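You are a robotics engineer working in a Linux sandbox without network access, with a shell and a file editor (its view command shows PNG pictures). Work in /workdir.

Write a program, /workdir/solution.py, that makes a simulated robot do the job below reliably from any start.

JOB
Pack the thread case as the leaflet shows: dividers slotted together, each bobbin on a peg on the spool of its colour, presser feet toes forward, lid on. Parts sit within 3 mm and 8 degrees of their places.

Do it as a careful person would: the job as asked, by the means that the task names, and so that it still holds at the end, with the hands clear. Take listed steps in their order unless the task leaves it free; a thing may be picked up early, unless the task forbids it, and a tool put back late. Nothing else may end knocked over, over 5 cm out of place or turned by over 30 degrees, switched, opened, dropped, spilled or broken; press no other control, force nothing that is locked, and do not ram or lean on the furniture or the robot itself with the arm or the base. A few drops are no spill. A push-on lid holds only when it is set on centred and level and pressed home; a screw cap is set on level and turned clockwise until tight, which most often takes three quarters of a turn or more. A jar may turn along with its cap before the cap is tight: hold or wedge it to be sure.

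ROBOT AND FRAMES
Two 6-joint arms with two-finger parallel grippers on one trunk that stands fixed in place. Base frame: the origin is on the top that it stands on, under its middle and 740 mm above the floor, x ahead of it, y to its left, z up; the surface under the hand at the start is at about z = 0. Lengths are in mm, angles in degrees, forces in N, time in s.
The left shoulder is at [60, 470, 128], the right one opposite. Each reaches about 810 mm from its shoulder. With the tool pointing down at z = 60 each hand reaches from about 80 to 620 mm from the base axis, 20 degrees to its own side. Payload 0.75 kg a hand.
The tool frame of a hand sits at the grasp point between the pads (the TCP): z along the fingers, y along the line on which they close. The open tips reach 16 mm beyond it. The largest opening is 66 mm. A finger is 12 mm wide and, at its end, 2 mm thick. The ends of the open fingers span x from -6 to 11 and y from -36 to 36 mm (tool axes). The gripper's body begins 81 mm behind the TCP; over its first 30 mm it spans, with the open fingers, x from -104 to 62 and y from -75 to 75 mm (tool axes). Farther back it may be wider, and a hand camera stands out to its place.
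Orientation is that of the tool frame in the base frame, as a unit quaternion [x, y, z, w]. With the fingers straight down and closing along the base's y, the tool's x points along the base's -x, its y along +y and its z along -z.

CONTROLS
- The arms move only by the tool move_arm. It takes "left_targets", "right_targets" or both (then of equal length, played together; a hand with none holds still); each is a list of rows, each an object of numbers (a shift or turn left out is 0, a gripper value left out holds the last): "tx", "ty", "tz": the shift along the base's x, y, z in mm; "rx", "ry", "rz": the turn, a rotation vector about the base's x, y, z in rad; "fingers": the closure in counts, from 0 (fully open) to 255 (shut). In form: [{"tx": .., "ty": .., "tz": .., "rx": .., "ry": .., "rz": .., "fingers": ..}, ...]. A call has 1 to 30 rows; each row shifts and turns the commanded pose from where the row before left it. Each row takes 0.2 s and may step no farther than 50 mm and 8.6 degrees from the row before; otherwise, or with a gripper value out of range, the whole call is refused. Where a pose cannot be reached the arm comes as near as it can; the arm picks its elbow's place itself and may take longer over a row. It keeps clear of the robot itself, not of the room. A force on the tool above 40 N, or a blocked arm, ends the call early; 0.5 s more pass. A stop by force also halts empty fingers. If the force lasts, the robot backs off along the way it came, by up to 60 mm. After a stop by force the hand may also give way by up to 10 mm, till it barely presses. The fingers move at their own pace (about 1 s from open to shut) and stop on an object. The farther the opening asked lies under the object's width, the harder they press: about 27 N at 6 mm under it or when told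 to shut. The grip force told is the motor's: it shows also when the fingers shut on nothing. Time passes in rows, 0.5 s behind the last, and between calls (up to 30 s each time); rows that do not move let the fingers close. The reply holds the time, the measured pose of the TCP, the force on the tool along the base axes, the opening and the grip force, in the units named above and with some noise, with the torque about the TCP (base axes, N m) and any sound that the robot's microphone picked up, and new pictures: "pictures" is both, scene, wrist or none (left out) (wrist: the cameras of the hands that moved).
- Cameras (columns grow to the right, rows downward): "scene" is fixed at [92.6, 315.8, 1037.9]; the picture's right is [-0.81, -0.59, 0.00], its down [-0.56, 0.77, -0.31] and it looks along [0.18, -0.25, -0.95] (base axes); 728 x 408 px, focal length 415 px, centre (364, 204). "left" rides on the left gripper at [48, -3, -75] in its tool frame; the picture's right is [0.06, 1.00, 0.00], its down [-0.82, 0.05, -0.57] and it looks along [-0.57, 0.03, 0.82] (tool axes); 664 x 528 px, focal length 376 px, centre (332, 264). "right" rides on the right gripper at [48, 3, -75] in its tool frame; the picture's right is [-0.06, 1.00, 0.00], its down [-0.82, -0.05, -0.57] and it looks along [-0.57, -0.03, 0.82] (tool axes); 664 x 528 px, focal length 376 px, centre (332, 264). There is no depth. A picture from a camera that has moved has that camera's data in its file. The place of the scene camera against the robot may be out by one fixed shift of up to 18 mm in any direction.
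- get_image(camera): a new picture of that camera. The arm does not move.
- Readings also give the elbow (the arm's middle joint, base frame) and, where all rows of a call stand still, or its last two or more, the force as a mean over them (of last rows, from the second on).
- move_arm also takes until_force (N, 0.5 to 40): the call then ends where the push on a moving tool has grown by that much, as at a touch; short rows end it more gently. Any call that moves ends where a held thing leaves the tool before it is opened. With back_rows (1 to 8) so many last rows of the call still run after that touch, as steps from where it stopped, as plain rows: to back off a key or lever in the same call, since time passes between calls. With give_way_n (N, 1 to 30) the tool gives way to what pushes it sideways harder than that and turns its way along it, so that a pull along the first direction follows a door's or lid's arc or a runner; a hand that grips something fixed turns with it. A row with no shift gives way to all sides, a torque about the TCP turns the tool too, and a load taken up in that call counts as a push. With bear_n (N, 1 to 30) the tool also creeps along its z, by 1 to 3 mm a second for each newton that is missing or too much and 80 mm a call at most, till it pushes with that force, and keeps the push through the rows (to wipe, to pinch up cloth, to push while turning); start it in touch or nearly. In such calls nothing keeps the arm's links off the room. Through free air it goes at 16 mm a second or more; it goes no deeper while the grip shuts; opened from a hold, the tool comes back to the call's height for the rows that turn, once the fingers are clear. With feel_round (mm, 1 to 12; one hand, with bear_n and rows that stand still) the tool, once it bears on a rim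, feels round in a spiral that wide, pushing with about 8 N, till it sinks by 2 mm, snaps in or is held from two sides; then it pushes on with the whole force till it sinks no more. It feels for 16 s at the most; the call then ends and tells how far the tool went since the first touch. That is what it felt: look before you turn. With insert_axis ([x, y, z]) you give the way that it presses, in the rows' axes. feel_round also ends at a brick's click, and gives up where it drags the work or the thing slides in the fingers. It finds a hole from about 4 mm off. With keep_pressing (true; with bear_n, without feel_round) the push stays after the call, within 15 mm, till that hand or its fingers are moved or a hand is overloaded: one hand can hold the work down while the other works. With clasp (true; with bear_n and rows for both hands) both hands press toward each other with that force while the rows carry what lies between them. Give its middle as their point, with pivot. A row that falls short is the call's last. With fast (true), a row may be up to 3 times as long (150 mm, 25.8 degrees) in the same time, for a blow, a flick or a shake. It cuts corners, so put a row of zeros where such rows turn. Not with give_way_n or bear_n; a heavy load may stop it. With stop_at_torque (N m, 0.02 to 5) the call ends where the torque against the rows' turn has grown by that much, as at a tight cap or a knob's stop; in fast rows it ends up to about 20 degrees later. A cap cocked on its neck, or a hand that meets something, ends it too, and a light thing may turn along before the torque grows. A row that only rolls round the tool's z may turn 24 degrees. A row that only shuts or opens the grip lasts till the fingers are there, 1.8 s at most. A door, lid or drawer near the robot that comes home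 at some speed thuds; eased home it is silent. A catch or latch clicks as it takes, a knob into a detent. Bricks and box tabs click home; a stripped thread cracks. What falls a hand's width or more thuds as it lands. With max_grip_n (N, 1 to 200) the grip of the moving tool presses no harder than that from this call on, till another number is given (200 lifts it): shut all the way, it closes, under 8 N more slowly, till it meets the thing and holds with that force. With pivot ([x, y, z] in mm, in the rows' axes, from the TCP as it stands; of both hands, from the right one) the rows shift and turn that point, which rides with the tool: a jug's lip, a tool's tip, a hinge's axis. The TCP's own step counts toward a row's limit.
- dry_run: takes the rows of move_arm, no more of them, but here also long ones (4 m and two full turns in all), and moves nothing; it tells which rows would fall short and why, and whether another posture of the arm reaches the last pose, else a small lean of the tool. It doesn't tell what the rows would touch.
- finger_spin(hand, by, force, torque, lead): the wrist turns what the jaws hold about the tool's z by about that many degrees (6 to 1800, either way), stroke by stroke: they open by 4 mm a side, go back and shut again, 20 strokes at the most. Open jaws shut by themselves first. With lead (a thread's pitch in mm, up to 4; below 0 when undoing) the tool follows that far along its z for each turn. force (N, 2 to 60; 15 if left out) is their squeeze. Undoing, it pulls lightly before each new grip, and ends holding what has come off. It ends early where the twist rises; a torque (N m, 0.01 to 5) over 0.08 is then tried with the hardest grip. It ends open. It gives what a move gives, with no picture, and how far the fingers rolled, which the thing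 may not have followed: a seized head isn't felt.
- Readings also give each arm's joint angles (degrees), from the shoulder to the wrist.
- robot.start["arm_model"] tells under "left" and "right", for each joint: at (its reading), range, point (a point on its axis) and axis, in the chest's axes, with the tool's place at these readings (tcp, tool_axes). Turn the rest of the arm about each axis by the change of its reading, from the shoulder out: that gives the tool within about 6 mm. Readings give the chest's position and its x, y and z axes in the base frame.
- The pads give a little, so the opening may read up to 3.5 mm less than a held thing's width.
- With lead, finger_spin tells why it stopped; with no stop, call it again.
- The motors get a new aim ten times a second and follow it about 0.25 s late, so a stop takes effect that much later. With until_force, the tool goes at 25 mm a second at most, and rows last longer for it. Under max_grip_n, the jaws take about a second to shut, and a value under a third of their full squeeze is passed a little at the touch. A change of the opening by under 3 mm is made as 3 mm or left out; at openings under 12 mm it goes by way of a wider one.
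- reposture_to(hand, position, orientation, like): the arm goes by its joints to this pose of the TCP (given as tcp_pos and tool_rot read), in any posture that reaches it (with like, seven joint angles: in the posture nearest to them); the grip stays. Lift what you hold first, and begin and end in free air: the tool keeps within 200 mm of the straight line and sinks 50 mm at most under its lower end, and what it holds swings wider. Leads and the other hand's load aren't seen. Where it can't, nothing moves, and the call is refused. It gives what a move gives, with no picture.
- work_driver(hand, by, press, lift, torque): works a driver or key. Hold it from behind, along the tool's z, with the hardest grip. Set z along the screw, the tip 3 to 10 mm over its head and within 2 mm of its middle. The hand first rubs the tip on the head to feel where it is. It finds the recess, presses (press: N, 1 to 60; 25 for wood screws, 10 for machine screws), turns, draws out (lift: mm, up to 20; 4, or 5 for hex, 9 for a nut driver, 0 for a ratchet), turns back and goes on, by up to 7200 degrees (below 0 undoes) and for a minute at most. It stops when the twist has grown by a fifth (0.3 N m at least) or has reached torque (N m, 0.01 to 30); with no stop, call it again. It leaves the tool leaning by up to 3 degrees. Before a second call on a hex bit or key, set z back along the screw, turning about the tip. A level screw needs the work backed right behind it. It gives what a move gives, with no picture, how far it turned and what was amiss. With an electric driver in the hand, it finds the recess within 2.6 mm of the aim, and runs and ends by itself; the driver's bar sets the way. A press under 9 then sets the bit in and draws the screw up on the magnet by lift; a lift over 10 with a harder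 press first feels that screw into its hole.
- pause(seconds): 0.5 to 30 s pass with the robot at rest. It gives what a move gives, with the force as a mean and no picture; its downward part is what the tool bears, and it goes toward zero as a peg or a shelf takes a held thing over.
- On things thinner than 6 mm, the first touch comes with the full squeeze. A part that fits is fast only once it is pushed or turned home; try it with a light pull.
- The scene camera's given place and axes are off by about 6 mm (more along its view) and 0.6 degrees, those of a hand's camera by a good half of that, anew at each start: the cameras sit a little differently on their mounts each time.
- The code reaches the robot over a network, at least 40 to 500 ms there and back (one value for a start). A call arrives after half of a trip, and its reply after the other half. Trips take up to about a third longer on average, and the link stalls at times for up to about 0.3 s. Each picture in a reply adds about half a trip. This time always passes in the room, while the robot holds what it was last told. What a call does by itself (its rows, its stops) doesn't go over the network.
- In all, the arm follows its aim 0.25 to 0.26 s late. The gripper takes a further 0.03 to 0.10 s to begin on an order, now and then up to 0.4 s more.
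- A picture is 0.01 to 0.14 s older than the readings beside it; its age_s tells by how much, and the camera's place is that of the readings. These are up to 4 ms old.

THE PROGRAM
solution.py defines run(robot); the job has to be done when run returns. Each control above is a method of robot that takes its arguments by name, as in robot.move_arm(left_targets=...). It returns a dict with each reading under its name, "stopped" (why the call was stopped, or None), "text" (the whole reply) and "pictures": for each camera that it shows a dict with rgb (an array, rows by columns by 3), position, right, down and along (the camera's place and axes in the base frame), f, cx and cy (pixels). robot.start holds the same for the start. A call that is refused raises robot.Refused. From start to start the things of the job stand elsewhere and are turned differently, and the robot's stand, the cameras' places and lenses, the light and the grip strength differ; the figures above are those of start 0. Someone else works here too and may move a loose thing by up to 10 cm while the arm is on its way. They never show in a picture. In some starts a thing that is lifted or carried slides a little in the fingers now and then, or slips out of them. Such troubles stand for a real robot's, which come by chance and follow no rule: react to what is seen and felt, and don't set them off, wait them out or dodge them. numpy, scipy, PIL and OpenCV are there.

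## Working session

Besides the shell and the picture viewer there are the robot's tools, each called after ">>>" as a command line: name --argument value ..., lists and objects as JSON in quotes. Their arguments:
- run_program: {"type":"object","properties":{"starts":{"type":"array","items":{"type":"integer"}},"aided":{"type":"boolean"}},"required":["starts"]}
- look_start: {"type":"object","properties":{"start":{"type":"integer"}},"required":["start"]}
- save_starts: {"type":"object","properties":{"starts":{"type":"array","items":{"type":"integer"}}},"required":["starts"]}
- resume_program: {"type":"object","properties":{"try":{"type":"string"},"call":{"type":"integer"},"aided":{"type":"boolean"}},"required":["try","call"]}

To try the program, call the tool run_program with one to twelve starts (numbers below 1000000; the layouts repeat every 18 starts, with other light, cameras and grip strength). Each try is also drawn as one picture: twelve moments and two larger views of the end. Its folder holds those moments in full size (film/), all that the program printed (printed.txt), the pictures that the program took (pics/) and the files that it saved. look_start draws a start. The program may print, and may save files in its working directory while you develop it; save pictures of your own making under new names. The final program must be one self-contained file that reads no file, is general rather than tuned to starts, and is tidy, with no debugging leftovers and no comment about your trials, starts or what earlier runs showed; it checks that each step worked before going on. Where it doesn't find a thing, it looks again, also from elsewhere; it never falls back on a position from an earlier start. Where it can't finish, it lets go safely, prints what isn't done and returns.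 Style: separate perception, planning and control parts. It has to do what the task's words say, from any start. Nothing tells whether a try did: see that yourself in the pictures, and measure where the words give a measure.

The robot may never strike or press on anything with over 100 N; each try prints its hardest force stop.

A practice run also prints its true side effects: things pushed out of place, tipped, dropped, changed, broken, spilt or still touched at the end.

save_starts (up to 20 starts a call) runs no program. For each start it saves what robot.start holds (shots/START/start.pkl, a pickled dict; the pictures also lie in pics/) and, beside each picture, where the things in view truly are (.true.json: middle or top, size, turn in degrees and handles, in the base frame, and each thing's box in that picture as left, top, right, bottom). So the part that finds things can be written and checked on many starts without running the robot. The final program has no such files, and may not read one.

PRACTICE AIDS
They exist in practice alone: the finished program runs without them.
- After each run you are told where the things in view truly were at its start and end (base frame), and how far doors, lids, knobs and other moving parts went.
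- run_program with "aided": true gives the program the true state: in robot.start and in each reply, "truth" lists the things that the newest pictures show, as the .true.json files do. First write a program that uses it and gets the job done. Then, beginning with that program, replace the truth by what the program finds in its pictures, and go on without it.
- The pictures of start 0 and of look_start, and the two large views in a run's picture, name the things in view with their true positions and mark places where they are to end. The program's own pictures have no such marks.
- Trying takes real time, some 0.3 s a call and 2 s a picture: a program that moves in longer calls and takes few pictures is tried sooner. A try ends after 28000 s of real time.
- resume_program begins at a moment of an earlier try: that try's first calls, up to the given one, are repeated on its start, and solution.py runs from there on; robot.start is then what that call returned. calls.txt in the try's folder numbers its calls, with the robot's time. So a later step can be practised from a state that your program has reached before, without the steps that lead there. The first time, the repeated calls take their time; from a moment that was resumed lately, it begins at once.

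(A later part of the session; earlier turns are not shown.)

View /workdir/v/a.png

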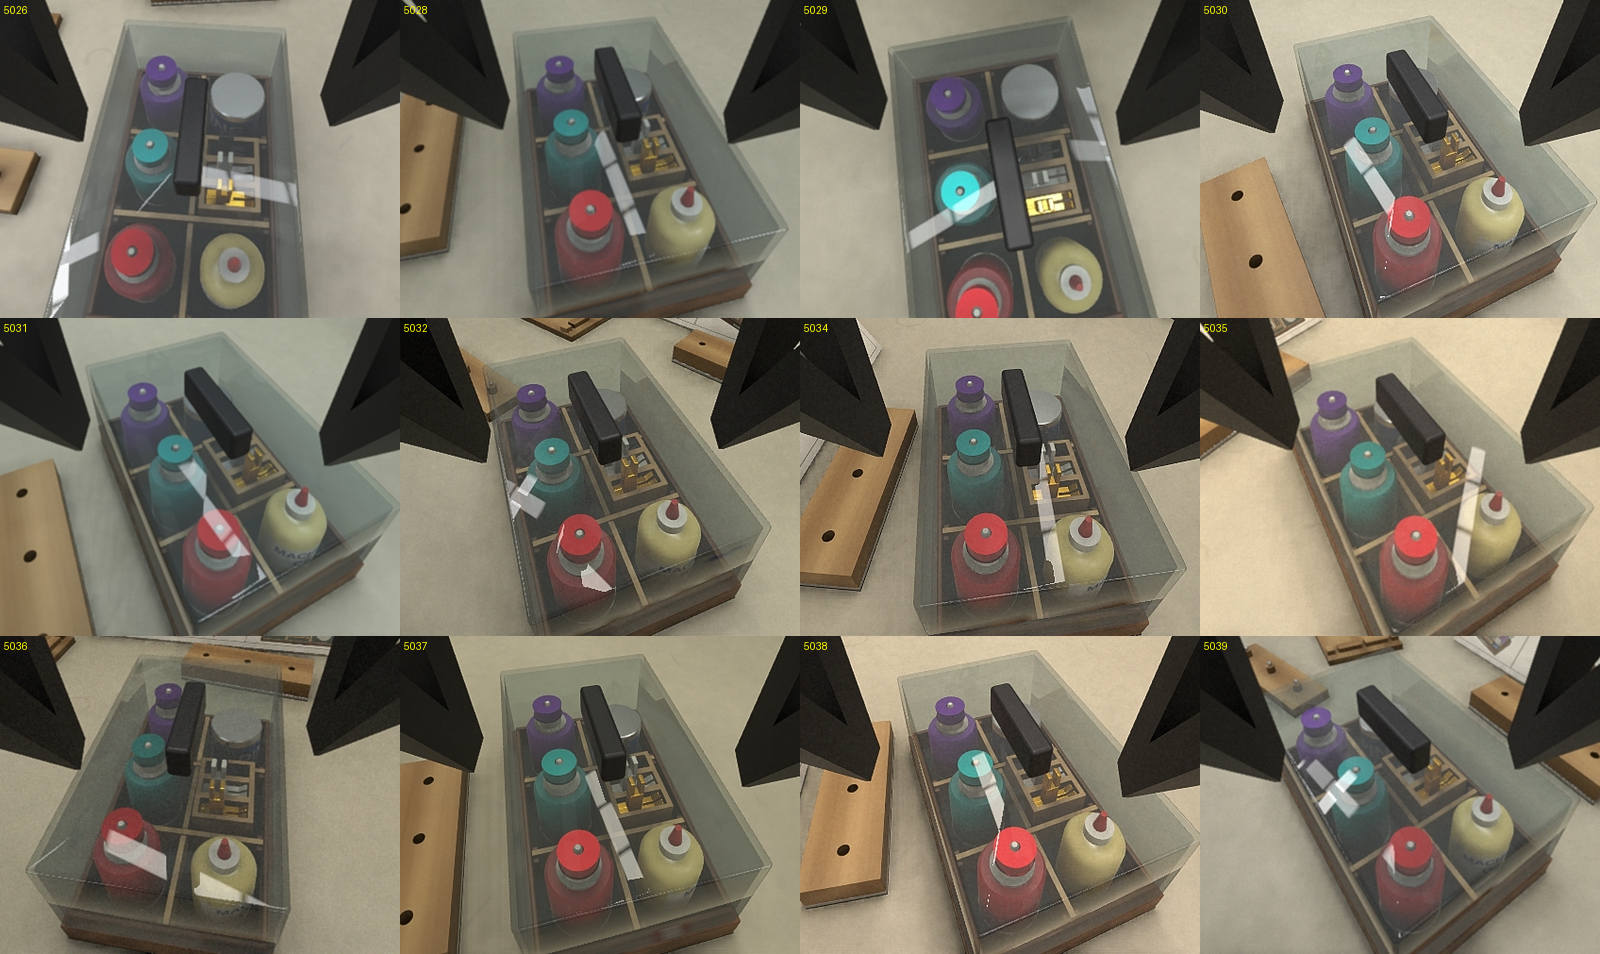

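```bash
cd /workdir/dev; sed -n 255,425p p6_world.py
```

```text
            if view.camera is not self.overhead:
                self.belief.remove(view.camera)

    # -- measuring ------------------------------------------------------------

    def measure(self, view, thing, loose=False, wary=False, least=0):
        """Refines a thing's pose with a view. True if it is there, False if it is not, None if the view cannot tell.

        A loose thing may have shifted since it was last seen; if wary, such a shift is not followed and gives False.
        """
        probe = Probe(self, view, thing)
        if not probe.in_view():
            return None
        near = probe.nearest()
        fit = loose and near and probe.shifted(near) or near
        shifted = fit is not near
        match, weight = probe.colours(fit.pose if fit else probe.guess)
        if probe.off_colour():
            match = max(match, 0.05)
        least = max(least, np.clip(probe.doubt / 12, 0.2, 0.55) + (0.15 if shifted else -0.2 * thing.seated()))
        if fit and thing.kind is CASE and (fit.match < 0.13 or match + fit.match < 0.28):
            return False
        if not fit or fit.match < 0.13 or match + fit.match < least:
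            return False if weight > (6 if thing.seated() else 2) else None
        if shifted and wary or loose and probe.outdone(fit, match):
            return False
        if shifted:
            self.belief.loosen(thing, *thing.slack())
        self.belief.observe(view.camera, thing, fit)
        return True

    def face_case(self, case, views):
        """Turns the case's frame so that its label is in front. Gives how clearly the views tell."""
        along = np.r_[np.linspace(-30, 30, 20), np.linspace(-90, -45, 10), np.linspace(45, 90, 10)]
        strip, evidence = np.c_[along, np.full(40, -69), np.full(40, 12)], 0
        for view, side in itertools.product(views, (1, -1)):
            t = inverse(view.camera.pose) @ case.pose @ standing(0, 0, 0, 90 - 90 * side)
            seen = apply(t, strip)
            shown = view.shows(seen) & (cast_all(self.bodies(view.camera, case), seen / seen[:, 2:])[0] > seen[:, 2])
            height = 16 * view.f / seen[10, 2] * (t[:3, 1] @ unit(seen[10]))
            if shown[:20].sum() > 8 and shown[20:].sum() > 4 and height > 3:
                light = view.tones(seen)[:, 2]
                contrast = np.median(light[:20][shown[:20]]) - np.median(light[20:][shown[20:]])
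                evidence += side * np.clip(contrast / 0.3 - 1, -1, 1) * (height - 3)
        if evidence < 0:
            self.belief.turn(case, standing(0, 0, 0, 180))
        return abs(evidence)

    # -- searching ------------------------------------------------------------

    def support(self, xy):
        """What lies under a point of the table, and the height of its top there."""
        best = self.table, 0.0
        for thing in self.known():
            if thing.kind in TRAYS:
                t = inverse(thing.pose) @ self.table.pose
                height = 200 - thing.kind.shape.cast(apply(t, (*xy, 200)), -t[None, :3, 2])[0][0]
                best = (thing, height) if height > best[1] else best
        return best

    def vacant(self, points, sought):
        """Which points over the table a sought thing may be at. A small one may be on a tray or under the glass."""
        free = np.ones(points.shape[:-1], bool)
        for thing in self.known():
            shape = thing.kind.shape
            if thing.rides_on_table() and (thing.kind not in (*sought.trays(), LID) or sought.kind.long):
                local = apply(inverse(thing.pose) @ self.table.pose, np.insert(points[..., :2], 2, 10, -1))
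                low, high = shape.hull.min(0) - (2, 2, 90), shape.hull.max(0) + (2, 2, 90)
                inside = ((local > low) & (local < high)).all(-1)
                if tilt_of(thing.pose) > 30:
                    inside &= np.linalg.norm(local - shape.middle, axis=-1) < shape.radius
                elif shape.round:
                    inside &= np.linalg.norm(local[..., :2], axis=-1) < high[0]
                free &= ~inside
        for other, spot in self.false_leads:
            free &= (other is not sought.kind) | (np.linalg.norm(points[..., :2] - spot, axis=-1) > 15)
        return free

    def seats_for(self, thing):
        """The empty seats of the holders that take a thing, with the one it was last in and the one it belongs in."""
        seats = [(holder, seat) for holder in self.things for holder_kind, poses, kinds in SEATS
                 if holder.kind is holder_kind and thing.kind in kinds for seat in poses]
        seats += [(at.parent, at.local) for at in (thing, thing.place) if at and thing.handled]
        return [(holder, seat) for holder, seat in seats if holder in self.known()
                and not any(other.parent is holder and np.abs(other.local - seat).max() < 9 for other in self.known())]

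    def sightings(self, thing, views, rests, load, near):
        """Where a thing may be, in a seat or on the table in one of some rests."""
        views, others, found = [(view, self.table_in(view)) for view in views], self.bodies(self.table), []
        kind = thing.kind
        group = [(kind.shape, np.eye(4)), *load]

        def close(points):
            return near is None or np.linalg.norm(points[..., :2] - near, axis=-1) < kind.shape.radius + 15

        for holder, seat in self.seats_for(thing):
            t = inverse(self.table.pose) @ holder.pose @ seat
            if close(t[:3, 3]):
                reach = 12 if thing.astray() else 7 * kind.shape.round
                found.append((holder, sight(views, group, t, reach, [0], others), np.eye(4)))
                found[-1][1].score += 0.12 * (thing.seated() and holder is thing.parent)
        trays = [tray.shape for tray in thing.trays()]
        solid, clear = ([body for body in others if (body[0] in trays) == hollow] for hollow in (False, True))
        leads = spots(views, kind.mark, 20 if near is None else 4,
                      lambda points: self.vacant(points, thing) & close(points), solid, clear)
        for rank, xy in enumerate(leads):
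            if any(match.score > 1 - 0.06 * rank for _, match, _ in found if match.score > 0.4):
                break
            parent, height = self.support(xy)
            for rest in rests:
                period = 360 if load or tilt_of(rest) > 1 else 1 if kind.shape.round else 360 / len(kind.turns)
                match = sight(views, [(shape, rest @ t) for shape, t in group], standing(*xy, height),
                              0.4 * kind.mark.radius + 2, np.arange(0, period, 20), others)
                if self.vacant(apply(match.pose @ rest, kind.shape.middle), thing):
                    found.append((parent, match, rest))
        found = sorted(found, key=lambda each: -each[1].score)[:8]
        return [Sighting(match.score + outline_match(match, kind.shape, rest, others) - 0.08 * (tilt_of(rest) > 1),
                         parent, match.pose @ rest)
                for parent, match, rest in found if match.score > 0.05]

    def adopt(self, thing, sighting, views):
        """Takes a sighting for true and refines it with the views, the nearest first."""
        views = sorted(views, key=lambda view: np.linalg.norm(view.camera.pose[:3, 3] - sighting.pose[:3, 3]))
        unsure = np.sqrt(np.trace(self.belief.guess(None, views[0].camera)[1][:3, :3])) > 12
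        local = inverse(sighting.parent.pose) @ self.table.pose @ sighting.pose
        self.set(thing, sighting.parent, local, 20 if unsure else 2.5 + thing.kind.shape.radius / 40, 4,
                 self.PERCHED if thing.astray() else self.RESTING)
        for view in views[:8]:
            self.measure(view, thing)

    def find(self, thing, views, least=LIKELY, near=None, last_seen=None):
        """Looks for a lost thing, anywhere or only near a spot. Gives how well it matched, or 0 if it stays lost.

        Far from where it was last seen, it has to match better.
        """
        kind, loads = thing.kind, [self.load_of(thing)] if thing in self.things else thing.kind.loads
        found = [sighting for load in loads for sighting in self.sightings(thing, views, kind.rests[:1], load, near)]
        if len(kind.rests) > 1 and all(sighting.score < self.SURE + 0.15 for sighting in found):
            found += self.sightings(thing, views, kind.rests[1:], [], near)
        for sighting in found if last_seen is not None else []:
            sighting.score -= np.clip((np.linalg.norm(sighting.pose[:3, 3] - last_seen) - 130) / 600, 0, 0.25)
        best = max(found, key=lambda sighting: sighting.score, default=None)
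        if best is None or best.score < least:
            return 0
        self.adopt(thing, best, views)
        return best.score

    def find_leaflet(self, leaflet, views):
        """The board stands beyond the things, before the wall, and faces the robot."""
        t = standing(540, 0, 0, -90)
        for span, ticks, turn in ((180, 25, 0), (12, 5, 3), (6, 5, 2), (3, 3, 1), (1.5, 3, 0.5)):
            poses = t @ planar_steps(span, ticks, turn)
            t = poses[np.argmax(sum(print_match(view, self.table_in(view) @ poses) for view in views))]
        self.set(leaflet, self.table, t, 0.1, 0.1)
        for thing in self.surroundings:
            self.set(thing, leaflet, np.eye(4), 0.1, 0.1)
```

```bash
cd /workdir/dev; sed -n 225,250p p9_job.py; echo ......; sed -n 375,620p p9_job.py
```

```text
                return False
            if np.linalg.norm(self.miss()) < within:
                return True
            lead, ground = np.clip(lead - 0.4 * self.miss(), -1.2, 1.2), max(self.off()[2], 0)
            self.hand.glide(self.goal(ground + 3.5, self.aim() + lead), free=False)
        return False


class Handler:
    """Moves parts, with a look before and after each step."""

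    def __init__(self, world, planner, scout):
        self.world, self.planner, self.scout = world, planner, scout

    def check(self, view, thing, needed=True):
        """Makes sure that a thing is where it was. If a mere carrier is gone, so may be the whole stack."""
        seen = self.world.measure(view, thing, loose=True)
        if seen is False or needed and not seen:
            thing.lost = True
            thing.chain()[0].lost |= not needed
            raise Setback(f'the {thing.name} is not where it was')

    def watch(self, view, thing, needed=True):
        """Measures what a thing rests on, then the thing itself."""
        if isinstance(thing, Thing):
            self.watch(view, thing.parent, False)
......
        for hand in self.world.hands:
            if hand in self.scout.parked:
                continue
            thing = hand.held
            with contextlib.suppress(Setback):
                if thing:
                    hand.shut(thing.kind.force)
                elif hand.gap < WIDEST - 1:
                    hand.open(max(hand.gap + 4, 13))
            if thing and hand.gap < max(0.8, min(grip.width for grip in thing.kind.grips) - 4.5):
                hand.hold(None)
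                self.world.belief.attach(thing, self.world.table)
                thing.lost = True
            if hand.tool.pose[2, 3] < 130:
                with contextlib.suppress(Setback):
                    hand.glide(self.planner.within_reach(hand, raised(hand.tool.pose, 35)), free=False)


# ============================================================================
# The job
# ============================================================================

class Job:
    """Finds the kit, then packs it step by step as the leaflet shows."""

    ATTEMPTS = 10
    SHIFT, TURN = 3, 8

    def __init__(self, robot):
        belief, readings = Belief(), robot.pause(seconds=0.5)
        self.hands = [Hand(robot, side, belief, readings) for side in ('left', 'right')]
        self.world = World(belief, self.hands)
        self.planner = Planner(self.world)
        self.scout = Scout(robot, self.world, self.planner)
        self.handler = Handler(self.world, self.planner, self.scout)
        self.case, self.lid, self.leaflet = Thing('case', CASE), Thing('lid', LID), Thing('leaflet', LEAFLET)
        self.block = Thing('foot block', BLOCK)
        self.cans = [Thing('oil bottle', OIL), Thing('pin tin', TIN)]
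        self.dividers = [Thing('long divider', LONG_DIVIDER)] + [Thing('short divider', SHORT_DIVIDER) for _ in range(2)]
        self.pegs = [Thing('peg', PEG) for _ in range(3)]
        self.spools, self.bobbins, self.feet = ([Thing(f'{colour} {name}', kind) for colour, kind in kinds.items()]
                                                for name, kinds in (('spool', SPOOLS), ('bobbin', BOBBINS), ('foot', FEET)))
        self.holders = [Thing('rack', RACK), Thing('bobbin strip', BOBBIN_STRIP), Thing('peg strip', PEG_STRIP)]
        self.contents = [*self.dividers, *self.spools, *self.pegs, *self.bobbins, self.block, *self.cans, *self.feet]

    def survey(self, retries):
        """Finds the case, learns each arm's errors from views of it, and takes stock of the table.

        While there are retries, each with other views, a case that does not fit all views well is a setback.
        """
        world, scout, case = self.world, self.scout, self.case
        views = [scout.overhead()]
        world.find_leaflet(self.leaflet, views)
        if world.find(case, views) < world.SURE:
            case.lost = True
            scout.locate(case, views)
        for hand in self.hands:
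            ways = np.roll([(0, -hand.sign, 0), (-1, 0, 0), (0, hand.sign, 0)], retries + 1, 0)
            for distance, way in zip((340, 300, 280), ways):
                view = scout.look_from(case, way, distance, [hand])
                if world.measure(view, case, least=0.62 * bool(retries)) is False and retries:
                    raise Setback('the case is not where it was')
                views.append(world.kept(view))
            views += scout.sweep(hand)
        for side in (-1, 1):
            if world.face_case(case, views) < world.PLAIN_LABEL:
                views.append(world.kept(scout.look_aslant(case, (0, side, 0))))
        world.face_case(case, views)
        world.find_leaflet(self.leaflet, views)
        things = [*self.spools, self.block, *self.cans, *self.holders, self.lid,
                  *self.dividers, *self.bobbins, *self.pegs, *self.feet]
        for thing in [thing for thing in things if world.find(thing, views) < world.SURE]:
            if thing.lost or not scout.confirm(thing):
                with contextlib.suppress(Setback):
                    scout.locate(thing, views)
        world.discard(views)

    def steps(self):
        """The leaflet's steps: parts that are alike, and their places as parent and pose."""
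        case, columns = self.case, (-1, 0, 1)
        yield self.dividers[:1], [(case, standing(0, 0, FLOOR))]
        yield self.dividers[1:], [(case, standing(x, 0, FLOOR, 90)) for x in (-WALL, WALL)]
        for spool, column in zip(self.spools, columns):
            yield [spool], [(case, standing(column * BAY, ROW, FLOOR))]
        yield self.pegs, [(spool, standing(0, 0, 41.9)) for spool in self.spools]
        for bobbin, spool in zip(self.bobbins, self.spools):
            yield [bobbin], [(next(peg for peg in self.pegs if peg.place.parent is spool), standing(0, 0, 24.3))]
        yield [self.block], [(case, standing(0, -28.5, FLOOR))]
        for can, column in zip(self.cans, (-1, 1)):
            yield [can], [(case, standing(column * BAY, -ROW, FLOOR))]
        for foot, column in zip(self.feet, columns):
            yield [foot], [(self.block, standing(column * 19, 0, 28.3))]

    def in_place(self, thing, within=SHIFT):
        if thing not in self.world.known() or not thing.seated():
            return False
        off, shape = inverse(thing.place.local) @ thing.local, thing.kind.shape
        if thing is self.lid:
            return apply(off - np.eye(4), shape.hull)[:, 2].max() < 5.5 and np.linalg.norm(off[:2, 3]) < 4.5
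        if thing in self.dividers:
            return min(np.abs(apply(off @ turn - np.eye(4), thing.kind.sole)).max() for turn in thing.kind.turns) < 3.5
        turn = tilt_of(off) if shape.round else min(np.linalg.norm(step_of(off @ turn)[3:]) for turn in thing.kind.turns)
        share = 1 if thing.kind.captive else within / self.SHIFT + 0.25 * (thing in self.cans)
        return np.linalg.norm(apply(off - np.eye(4), (0, 0, shape.middle[2]))) < share * self.SHIFT \
            and turn < share * self.TURN * 0.7

    def advance(self, thing, attempt):
        """One go at taking a part to its place, or to a stopover on the way. After some failures it is gripped anew."""
        place, hand = thing.place, next((hand for hand in self.hands if hand.held is thing), None)
        if hand and (attempt % 3 == 2 or thing in self.dividers):
            self.handler.put(hand, self.planner.refuge(hand))
        if thing.rides_on_table():
            hold = self.planner.transfer(thing, place)
            if not np.isfinite(hold.cost):
                thing.lost = True
                if attempt and thing.parent is self.world.table and not thing.kind.long:
                    self.handler.shove(thing)
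                raise Setback(f'no way to take the {thing.name} to its place')
            hand, place = hold.hand, hold.place
            self.handler.pick(thing, hold)
        self.handler.put(hand, place, wary=attempt % 3 != 1)

    def bring(self, thing, place):
        """Goes on till a part sits in its place, aiming at a good margin at first."""
        thing.place = place
        for attempt in range(self.ATTEMPTS + 1):
            try:
                for needed in (*place.parent.chain(), *(thing.chain() if thing.parent else (*self.holders, thing))):
                    if needed.lost:
                        self.scout.locate(needed)
                if self.in_place(thing, 1.2 + 0.25 * attempt):
                    return self.world.square_up(thing)
                if attempt < self.ATTEMPTS:
                    self.advance(thing, attempt)
            except Setback as setback:
                print(setback)
                self.handler.recover()
        raise Setback(f'the {thing.name} could not be put in its place')

    def fill(self, things, spots):
        """Puts parts that are alike into their places, the hardest to handle first."""
        skyline = max(apply(other.pose, other.kind.shape.hull)[:, 2].max()
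                      for other in self.world.things if other.rides_on(self.case))
        things, places = list(things), [Place(*spot, things[0].kind.lips, skyline) for spot in spots]
        while things:
            self.scout.keep_track(self.lid)
            costs = np.array([[self.planner.direct(thing, place).cost if len(things) > 1 and not thing.lost else 0
                               for place in places] for thing in things])
            hardest = costs.min(1).argmax()
            self.bring(things.pop(hardest), places.pop(costs[hardest].argmin()))

    def inspect(self):
        """Looks the packed case over from two sides. Gives the parts that are gone, or too far off with their load."""
        verdicts = []
        for view in self.scout.two_sides(self.case, 260):
            self.handler.watch(view, self.case)
            verdicts.append([self.world.measure(view, thing, loose=thing not in self.dividers) for thing in self.contents])
        for thing, seen in zip(self.contents, zip(*verdicts)):
            thing.lost = thing in (*self.bobbins, *self.cans, *self.feet) and False in seen and True not in seen
        strays = [thing.chain()[1] for thing in self.contents if thing not in self.dividers
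                  and np.linalg.norm((thing.pose - thing.ideal())[:2, 3]) > 0.72 * self.SHIFT]
        return [thing for thing in self.contents if thing.lost or thing in strays]

    def pack(self):
        for things, spots in self.steps():
            self.fill(things, spots)
        for _ in range(2):
            try:
                faulty = self.inspect()
                for thing in faulty:
                    self.bring(thing, thing.place)
                if not faulty:
                    break
            except Setback as setback:
                if not all(thing.seated() for thing in self.contents):
                    raise
                print(setback)
                if self.case.lost:
                    self.scout.locate(self.case)
        self.fill([self.lid], [(self.case, standing(0, 0, LEDGE))])

    def wind_up(self):
        """Sets down whatever is still held, clears the hands, and tells what is not done."""
        for hand, _ in itertools.product(sorted(self.hands, key=lambda hand: not hand.held), range(3)):
            try:
                if hand.held:
                    self.handler.put(hand, self.planner.refuge(hand), wary=False)
                self.scout.park(hand)
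            except Setback:
                self.handler.recover()
        missing = [thing.name for thing in (*self.contents, self.lid) if not self.in_place(thing)]
        print('Not in place: ' + ', '.join(missing) if missing else 'The thread case is packed.')


def surveyed_job(robot):
    for retries in (2, 1, 0):
        job = Job(robot)
        try:
            job.survey(retries)
            break
        except Setback as setback:
            print(setback)
            job.case.lost = True
    return job


def run(robot):
    job = surveyed_job(robot)
    try:
        if not job.case.lost:
            job.pack()
    except Setback as setback:
        print(setback)
    job.wind_up()
```

```bash
cd /workdir/dev; grep -n "^CASE\|turns" p*.py | head -30; grep -n "def locate" -A62 p9_job.py p8_hand.py p7_plan.py | cut -d- -f3- | head -90; grep -n "^def " p0_geom.py
```

```text
p0_geom.py:65:    """Matrix that turns a small step in frame t into the same step in its parent frame."""
p2_parts.py:123:        self.turns = np.array([standing(0, 0, 0, yaw) for yaw in np.arange(0, 360, 15 if shape.round else 360 / folds)])
p2_parts.py:165:CASE = Kind(case_shape())
p4_belief.py:30:    Much of the fixed error is a twist of the whole arm, which turns the fingers but hardly shifts them.
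p6_world.py:206:            self.belief.turn(thing, max(thing.kind.turns,
p6_world.py:365:                period = 360 if load or tilt_of(rest) > 1 else 1 if kind.shape.round else 360 / len(kind.turns)
p7_plan.py:145:        return {(hand, grip): self.stances(hand, relief, t @ kind.turns[:, None] @ grasps_of(grip, kind.shape.round),
p7_plan.py:161:        return Hold(totals[key][best], hand, grip, kind.turns[takes[key][:, best].argmin()] @ grasp, place)
p7_plan.py:241:        turns = hand.held.kind.turns[:1 if self.world.load_of(hand.held) else None]
p7_plan.py:242:        tools = place.pose @ turns @ inverse(hand.held.local)
p7_plan.py:245:        return costs.min(), turns[costs.argmin()]
p9_job.py:475:            return min(np.abs(apply(off @ turn - np.eye(4), thing.kind.sole)).max() for turn in thing.kind.turns) < 3.5
p9_job.py:476:        turn = tilt_of(off) if shape.round else min(np.linalg.norm(step_of(off @ turn)[3:]) for turn in thing.kind.turns)
p9_job.py:103:    def locate(self, thing, views=()):
        """Finds a lost thing, in the given views or else in new ones."""
        new = []
        if thing.parent and not views and not thing.elusive:
            thing.last_seen = thing.pose[:3, 3] * (1, 1, thing.parent is not self.world.table)
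        try:
            for more in self.outlooks(thing.last_seen):
                new += more
                for _ in range(3 if views or new else 0):
                    if not self.world.find(thing, [*views, *new], last_seen=None if thing.elusive else thing.last_seen):
                        break
                    if self.confirm(thing):
                        thing.elusive = False
                        return
            thing.elusive = True
            raise Setback(f'the {thing.name} is not to be found')
        finally:
            self.world.discard(new)
            self.world.false_leads.clear()

    def keep_track(self, thing):
        """Makes sure from above that a large thing has not been moved into the hands' way."""
        if not thing.lost and self.world.measure(self.glance(), thing, least=0.6) is False:
            thing.lost = True
            with contextlib.suppress(Setback):
                self.locate(thing)


# ============================================================================
# Control: picking parts up and putting them down
# ============================================================================

class Descent:
    """The last stretch of a held part's way, down into its seat."""

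    PECKS = ((0, 0), (0, 0), (1.1, 0), (-1.1, 0), (0, -1.1), (0, 1.1),
             (1.5, 1.5), (-1.5, -1.5), (1.5, -1.5), (-1.5, 1.5), (2.3, 0), (-2.3, 0), (0, -2.3), (0, 2.3))
    WIGGLES = (1.8, 2.6)
    # Row, shift toward the first end, heights of the two ends over the rim, and how widely each of them sways.
    TUCK = np.array([(0, -1.8, 3, 14, 0, 0), (3, -1.8, 1, 12, 3.3, 3.3), (25, -1.8, -6, 5, 4.6, 4.6),
                     (33, 2.5, -6, 4, 1.4, 3.3), (63, 2.5, -7, -6, 0.5, 5), (70, 0, -7, -7, 0, 0)])

    def __init__(self, hand, place, turn):
        self.hand, self.thing, self.kind, self.place, self.turn = hand, hand.held, hand.held.kind, place, turn
        self.final = place is self.thing.place

    @property
    def seat(self):
        return self.place.pose @ self.turn

    def goal(self, height, aside=(0, 0)):
        """The tool pose that has the part at a height over its seat."""
        return pose((*aside, height)) @ self.seat @ inverse(self.thing.local)

    def off(self):
        """Where the part's sole is against the seat."""
        return apply(self.thing.pose - self.seat, self.kind.sole).mean(0)

    def aim(self):
        """Where to set the part down: if what carries it is a little off, on the side that makes up for that."""
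        return np.clip((self.thing.ideal() - self.seat)[:2, 3], -1.5, 1.5) * self.final

    def miss(self):
22:def spin(axis, degrees):
31:def pose(position=(0, 0, 0), rotation=None):
39:def standing(x, y, z=0.0, yaw=0.0):
43:def raised(t, height):
47:def inverse(t):
51:def apply(t, points):
55:def nudge(step):
60:def step_of(t):
64:def carry_step(t):
72:def tilt_of(t):
76:def unit(v):
81:def lattice(spans, spacing):
```

```bash
cd /workdir; cat runs/039_start5037/printed.txt; ls runs/039_start5037
```

```text
the case is not where it was
the case is not where it was
the case is not where it was
the teal bobbin does not go home
the black foot does not go home
the right arm stopped: stopped in row 5 (right hand): the held thing left the tool; the commanded pose is now the measured one
The thread case is packed.
calls.txt
film
film.png
pics
printed.txt
solution.py
```

```bash
cd /workdir/dev; sed -n 108,200p p2_parts.py; grep -n "def turn" -A22 p4_belief.py; grep -n "def sight" -A45 p5_search.py
```

```text
    def __init__(self, point, yaw, width, cost=0.0):
        self.point, self.yaw, self.width, self.cost = np.array(point, float), yaw, width, cost
        self.square = yaw % 90 == 0


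class Kind:
    """A sort of part: its shape, its symmetry, the ways it can lie and the ways to hold it.

    Its lips are the heights over its seat at which it may catch. It is captive if the seat holds it on all sides.
    Tumbles are the tilts at which it stays lying, and leans those from which it rights itself.
    """

    def __init__(self, shape, folds=1, tumbles=(), grips=(), force=15.0, lips=(), captive=False, mass=0.0, leans=()):
        self.shape, self.grips, self.force, self.lips, self.captive = shape, grips, force, lips, captive
        self.turns = np.array([standing(0, 0, 0, yaw) for yaw in np.arange(0, 360, 15 if shape.round else 360 / folds)])
        self.mark, self.loads, self.mass = shape, [[]], mass
        self.rests = [np.eye(4)] + [self.tilted(spin(*tilt)) for tilt in tumbles]
        self.leans = [self.tilted(spin(*tilt)) for tilt in leans]
        low, high = shape.hull.min(0), shape.hull.max(0)
        self.sole = np.array([low, (*high[:2], 0)]) * (not shape.round)
        self.long = shape.radius > 50
        self.skin = lattice(np.c_[low, high], 15) if self.long else shape.hull

    def tilted(self, turn):
        """The pose in which the turned part touches the ground."""
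        return pose(np.r_[-(turn @ self.shape.middle)[:2], -(self.shape.hull @ turn[2]).min()], turn)


def divider_kind(shape, offsets):
    grips = [Grip((s * x, 0, 14), 0, 4, x / 40) for x in offsets for s in ((-1, 1) if x else (1,))]
    return Kind(shape, 2, [(0, 90), (0, 180)], grips, force=27, lips=[23, 11.5], captive=True)


def spool_kind(colour):
    return Kind(spool_shape(colour), 1, [(1, 90), (1, 180)], [Grip((0, 0, 38), 0, 43.5), Grip((0, 0, 46), 0, 43.5, 0.6)])


def bobbin_kind(colour):
    grips = [Grip((0, 0, 4), 0, 25), Grip((0, 0, 6.5), 0, 25, 0.5)]
    return Kind(bobbin_shape(colour), 1, [(1, 90)], grips, force=20, lips=[14], captive=True)


def foot_kind(colour):
    grips = [Grip((0, 5.4, z), yaw, width, cost) for z, cost in ((20, 0), (27, 0.3), (33, 0.8))
             for yaw, width in ((90, 7.7), (0, 10.8))]
    for side in (-1, 1):
        grips += [Grip((0, 5.4, 20), 45 * side, 13.1, 4), Grip((3.7 * side, 5.4, 19), 0, 10.8, 2)]
    return Kind(foot_shape(colour), 1, [(1, 93), (1, -93), (0, -101), (0, 119)], grips,
                force=25, lips=[10], captive=True, leans=[(0, 32)])


POLE = Kind(Shape(cones=[(0, 8, 52, 52, BLACK), (8, 600, 34, 34, BLACK)]))
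ARM_BASE = Kind(Shape(cones=[(0, 22, 108, 108, BLACK), (22, 170, 86, 86, BLACK)]))
BACK_WALL = Kind(Shape([((x, x + 200), (186, 260), (0, 600), PLASTER) for x in range(-800, 800, 200)]))
NEXT_WORKPLACE = Kind(Shape([((555, 1000), (-600, 0), (0, 60), TABLE)]
                            + [((555, 1000), (0, 3), (z, z + 77), PAPER, SLANT) for z in range(0, 308, 77)]))
CASE = Kind(case_shape())
LEAFLET = Kind(leaflet_shape())
RACK = Kind(rack_shape(), 2)
BOBBIN_STRIP = Kind(Shape([((-83, 83), (-25.5, 25.5), (0, 16), darker(OAK, 0.93))]), 2)
PEG_STRIP = Kind(Shape([((-82, 82), (-27.7, 27.7), (0, 26), OAK)]), 2)
TRAYS = CASE, RACK, BOBBIN_STRIP, PEG_STRIP
LONG_DIVIDER = divider_kind(divider_shape(98.5, (-WALL, WALL), 1), (0, 18, 55, 78))
SHORT_DIVIDER = divider_kind(divider_shape(59.5, (0,), -1), (16, 25, 42))
DIVIDERS = LONG_DIVIDER, SHORT_DIVIDER
SPOOLS = {'red': spool_kind(RED), 'teal': spool_kind(TEAL), 'purple': spool_kind(PURPLE)}
BOBBINS = {'red': bobbin_kind(RED), 'teal': bobbin_kind(TEAL), 'purple': bobbin_kind(PURPLE)}
FEET = {'gold': foot_kind(GOLD), 'white': foot_kind(STEEL), 'black': foot_kind(BLACK)}
PEG = Kind(peg_shape(), 1, [(1, 66), (1, 90), (1, 120)], [Grip((0, 0, 23.7), 0, 21)], force=20, lips=[16], captive=True)
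OIL = Kind(oil_shape(), 1, [(1, 90)], [Grip((0, 0, 35), 0, 42), Grip((0, 0, 41), 0, 42, 0.6)], force=10)
TIN = Kind(tin_shape(), 1, [(1, 90), (1, 180)], [Grip((0, 0, 32), 0, 46), Grip((0, 0, 39), 0, 46, 0.6)])
BLOCK = Kind(block_shape(), 2, [(0, 90), (1, 90), (0, 180)],
             [Grip((0, 0, 31), 0, 46), Grip((0, 0, 31), 90, 59, 0.4), Grip((0, 0, 34), 90, 59, 0.8),
              Grip((0, 0, 16), 0, 46, 5)], force=20, lips=[23])
HANDLE = ((-36, 36), (-7.8, 7.8), (73, 97.7), BLACK)
LID = Kind(Shape([((-107.8, 107.8), (-68.6, 68.6), (0, 73), GLASS), HANDLE]), 2, (), [Grip((0, 0, 83), 0, 16)],
           force=27, lips=[7.5], mass=0.55)
LID.mark = Shape([HANDLE])

RACK_SLOTS = [standing(0, y, 10) for y in (-40, 0, 40)]
BOBBIN_POSTS = [standing(x, 0, 24) for x in (-58, 0, 58)]
RACK.loads = [[(kind.shape, slot) for kind, slot in zip((SHORT_DIVIDER, SHORT_DIVIDER, LONG_DIVIDER), RACK_SLOTS)]]
BOBBIN_STRIP.loads = [[(kind.shape, BOBBIN_POSTS[i - first]) for i, kind in enumerate(BOBBINS.values())] for first in range(3)]
SEATS = [(RACK, RACK_SLOTS, (LONG_DIVIDER, SHORT_DIVIDER)),
         (BOBBIN_STRIP, BOBBIN_POSTS, tuple(BOBBINS.values())),
         (PEG_STRIP, [standing(x, 0, 10) for x in (-56, 0, 56)], (PEG,))]
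154:    def turn(self, frame, by):
155-        """Describes the same body by another frame, which lies at a pose in the old one."""
156-        slot, carry = self.slots[frame], carry_step(inverse(by))
157-        self.cov[slot] = carry @ self.cov[slot]
158-        self.cov[:, slot] = self.cov[:, slot] @ carry.T
159-        frame.local = frame.local @ by
160-
161-    def put(self, frame, parent, local, doubt, about=None):
162-        """Forgets what was known of a frame and sets it at a pose in a parent."""
163-        if frame in self.slots:
164-            self.remove(frame)
165-        frame.parent, frame.local = parent, local
166-        self.loosen(self.add(frame, np.zeros(6)), doubt, about)
167-
168-    def moved(self, tool, q):
169-        """New readings: the passing errors fade with the way that each joint went."""
170-        kept = np.exp(-np.abs(q - tool.q) / 4 - 0.3 * (np.abs(q - tool.q).max() > 0.15))
171-        rows = np.arange(len(self.cov))[self.slots[tool]][12:18]
172-        self.cov[rows] *= kept[:, None]
173-        self.cov[:, rows] *= kept
174-        self.cov[rows, rows] += (1 - kept ** 2) * tool.PASSING ** 2
175-        self.cov[rows - 12, rows - 12] += tool.DRIFT ** 2 * np.abs(q - tool.q)
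176-        tool.q = q
210:def sight(views, group, start, reach, yaws, others):
211-    """Slides a group in the views that show the place best. Gives their common match, with the pose in the best one."""
212-    shape, local = group[0]
213-    middle = apply(start @ local, shape.middle)
214-
215-    def worth(view, table):
216-        seen = apply(table, middle + (shape.radius + 5) * SPOKES)
217-        blocked = cast_all([(other, table @ t) for other, t in others], seen / seen[:, 2:])[0] < seen[:, 2] - 25
218-        return (view.shows(seen) & ~blocked).mean() ** 3 * view.f / np.linalg.norm(seen[0])
219-
220-    worths = [worth(*view) for view in views]
221-    views = [views[i] for i in np.argsort(worths)[::-1][:4] if worths[i] > 0.02]
222-    if not views:
223-        return Match(-1, 0, start, [])
224-    found = [slide(*views[0], group, start, reach, yaws, others)]
225-    if found[0].score > 0 or found[0].weight < 3:
226-        found += [slide(*view, group, found[0].pose, min(reach, 3), [0], others) for view in views[1:]]
227-    weight = sum(match.weight for match in found)
228-    return Match(sum(match.score * match.weight for match in found) / (weight + 3), weight, found[0].pose, views)
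229-
230-
231-def outline_match(match, shape, rest, others):
232-    """How well a shape's edges fit the best views of a colour match."""
233-    scores = []
234-    for view, table in match.views[:2]:
235-        among = [(other, table @ t) for other, t in others]
236-        spread = carry_step(inverse(rest)) * (2.5, 2.5, 0.5, 0.5, 0.5, 4)
237-        fit = fit_edges(view, lambda t: visible_edges(view, shape, t, among, table[:3, 2]),
238-                        table @ match.pose @ rest, spread @ spread.T)
239-        scores.append(fit.match * fit.count / (fit.count + 8) if fit else 0)
240-    return np.mean(scores)
241-
242-
243-def print_match(view, poses):
244-    """For each pose of the leaflet in the camera, how well the light and dark of its print agree with the view."""
245-    face, eye = apply(SLANT, lattice(((-200, 200), (0, 0), (10, 270)), 11)), np.array([0, -500.0, 400])
246-    ink = tone_of(LEAFLET.shape.cast(eye, face - eye)[2]).mean(1)
247-    seen = face @ poses[:, :3, :3].transpose(0, 2, 1) + poses[:, None, :3, 3]
248-    shown = view.shows(seen)
249-    count = shown.sum(1, keepdims=True) + 1e-6
250-    a, b = (shown * (light - (shown * light).sum(1, keepdims=True) / count) for light in (ink, view.tones(seen).mean(2)))
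251-    return count[:, 0] * (a * b).sum(1) / np.sqrt((a * a).sum(1) * (b * b).sum(1) + 1)
```

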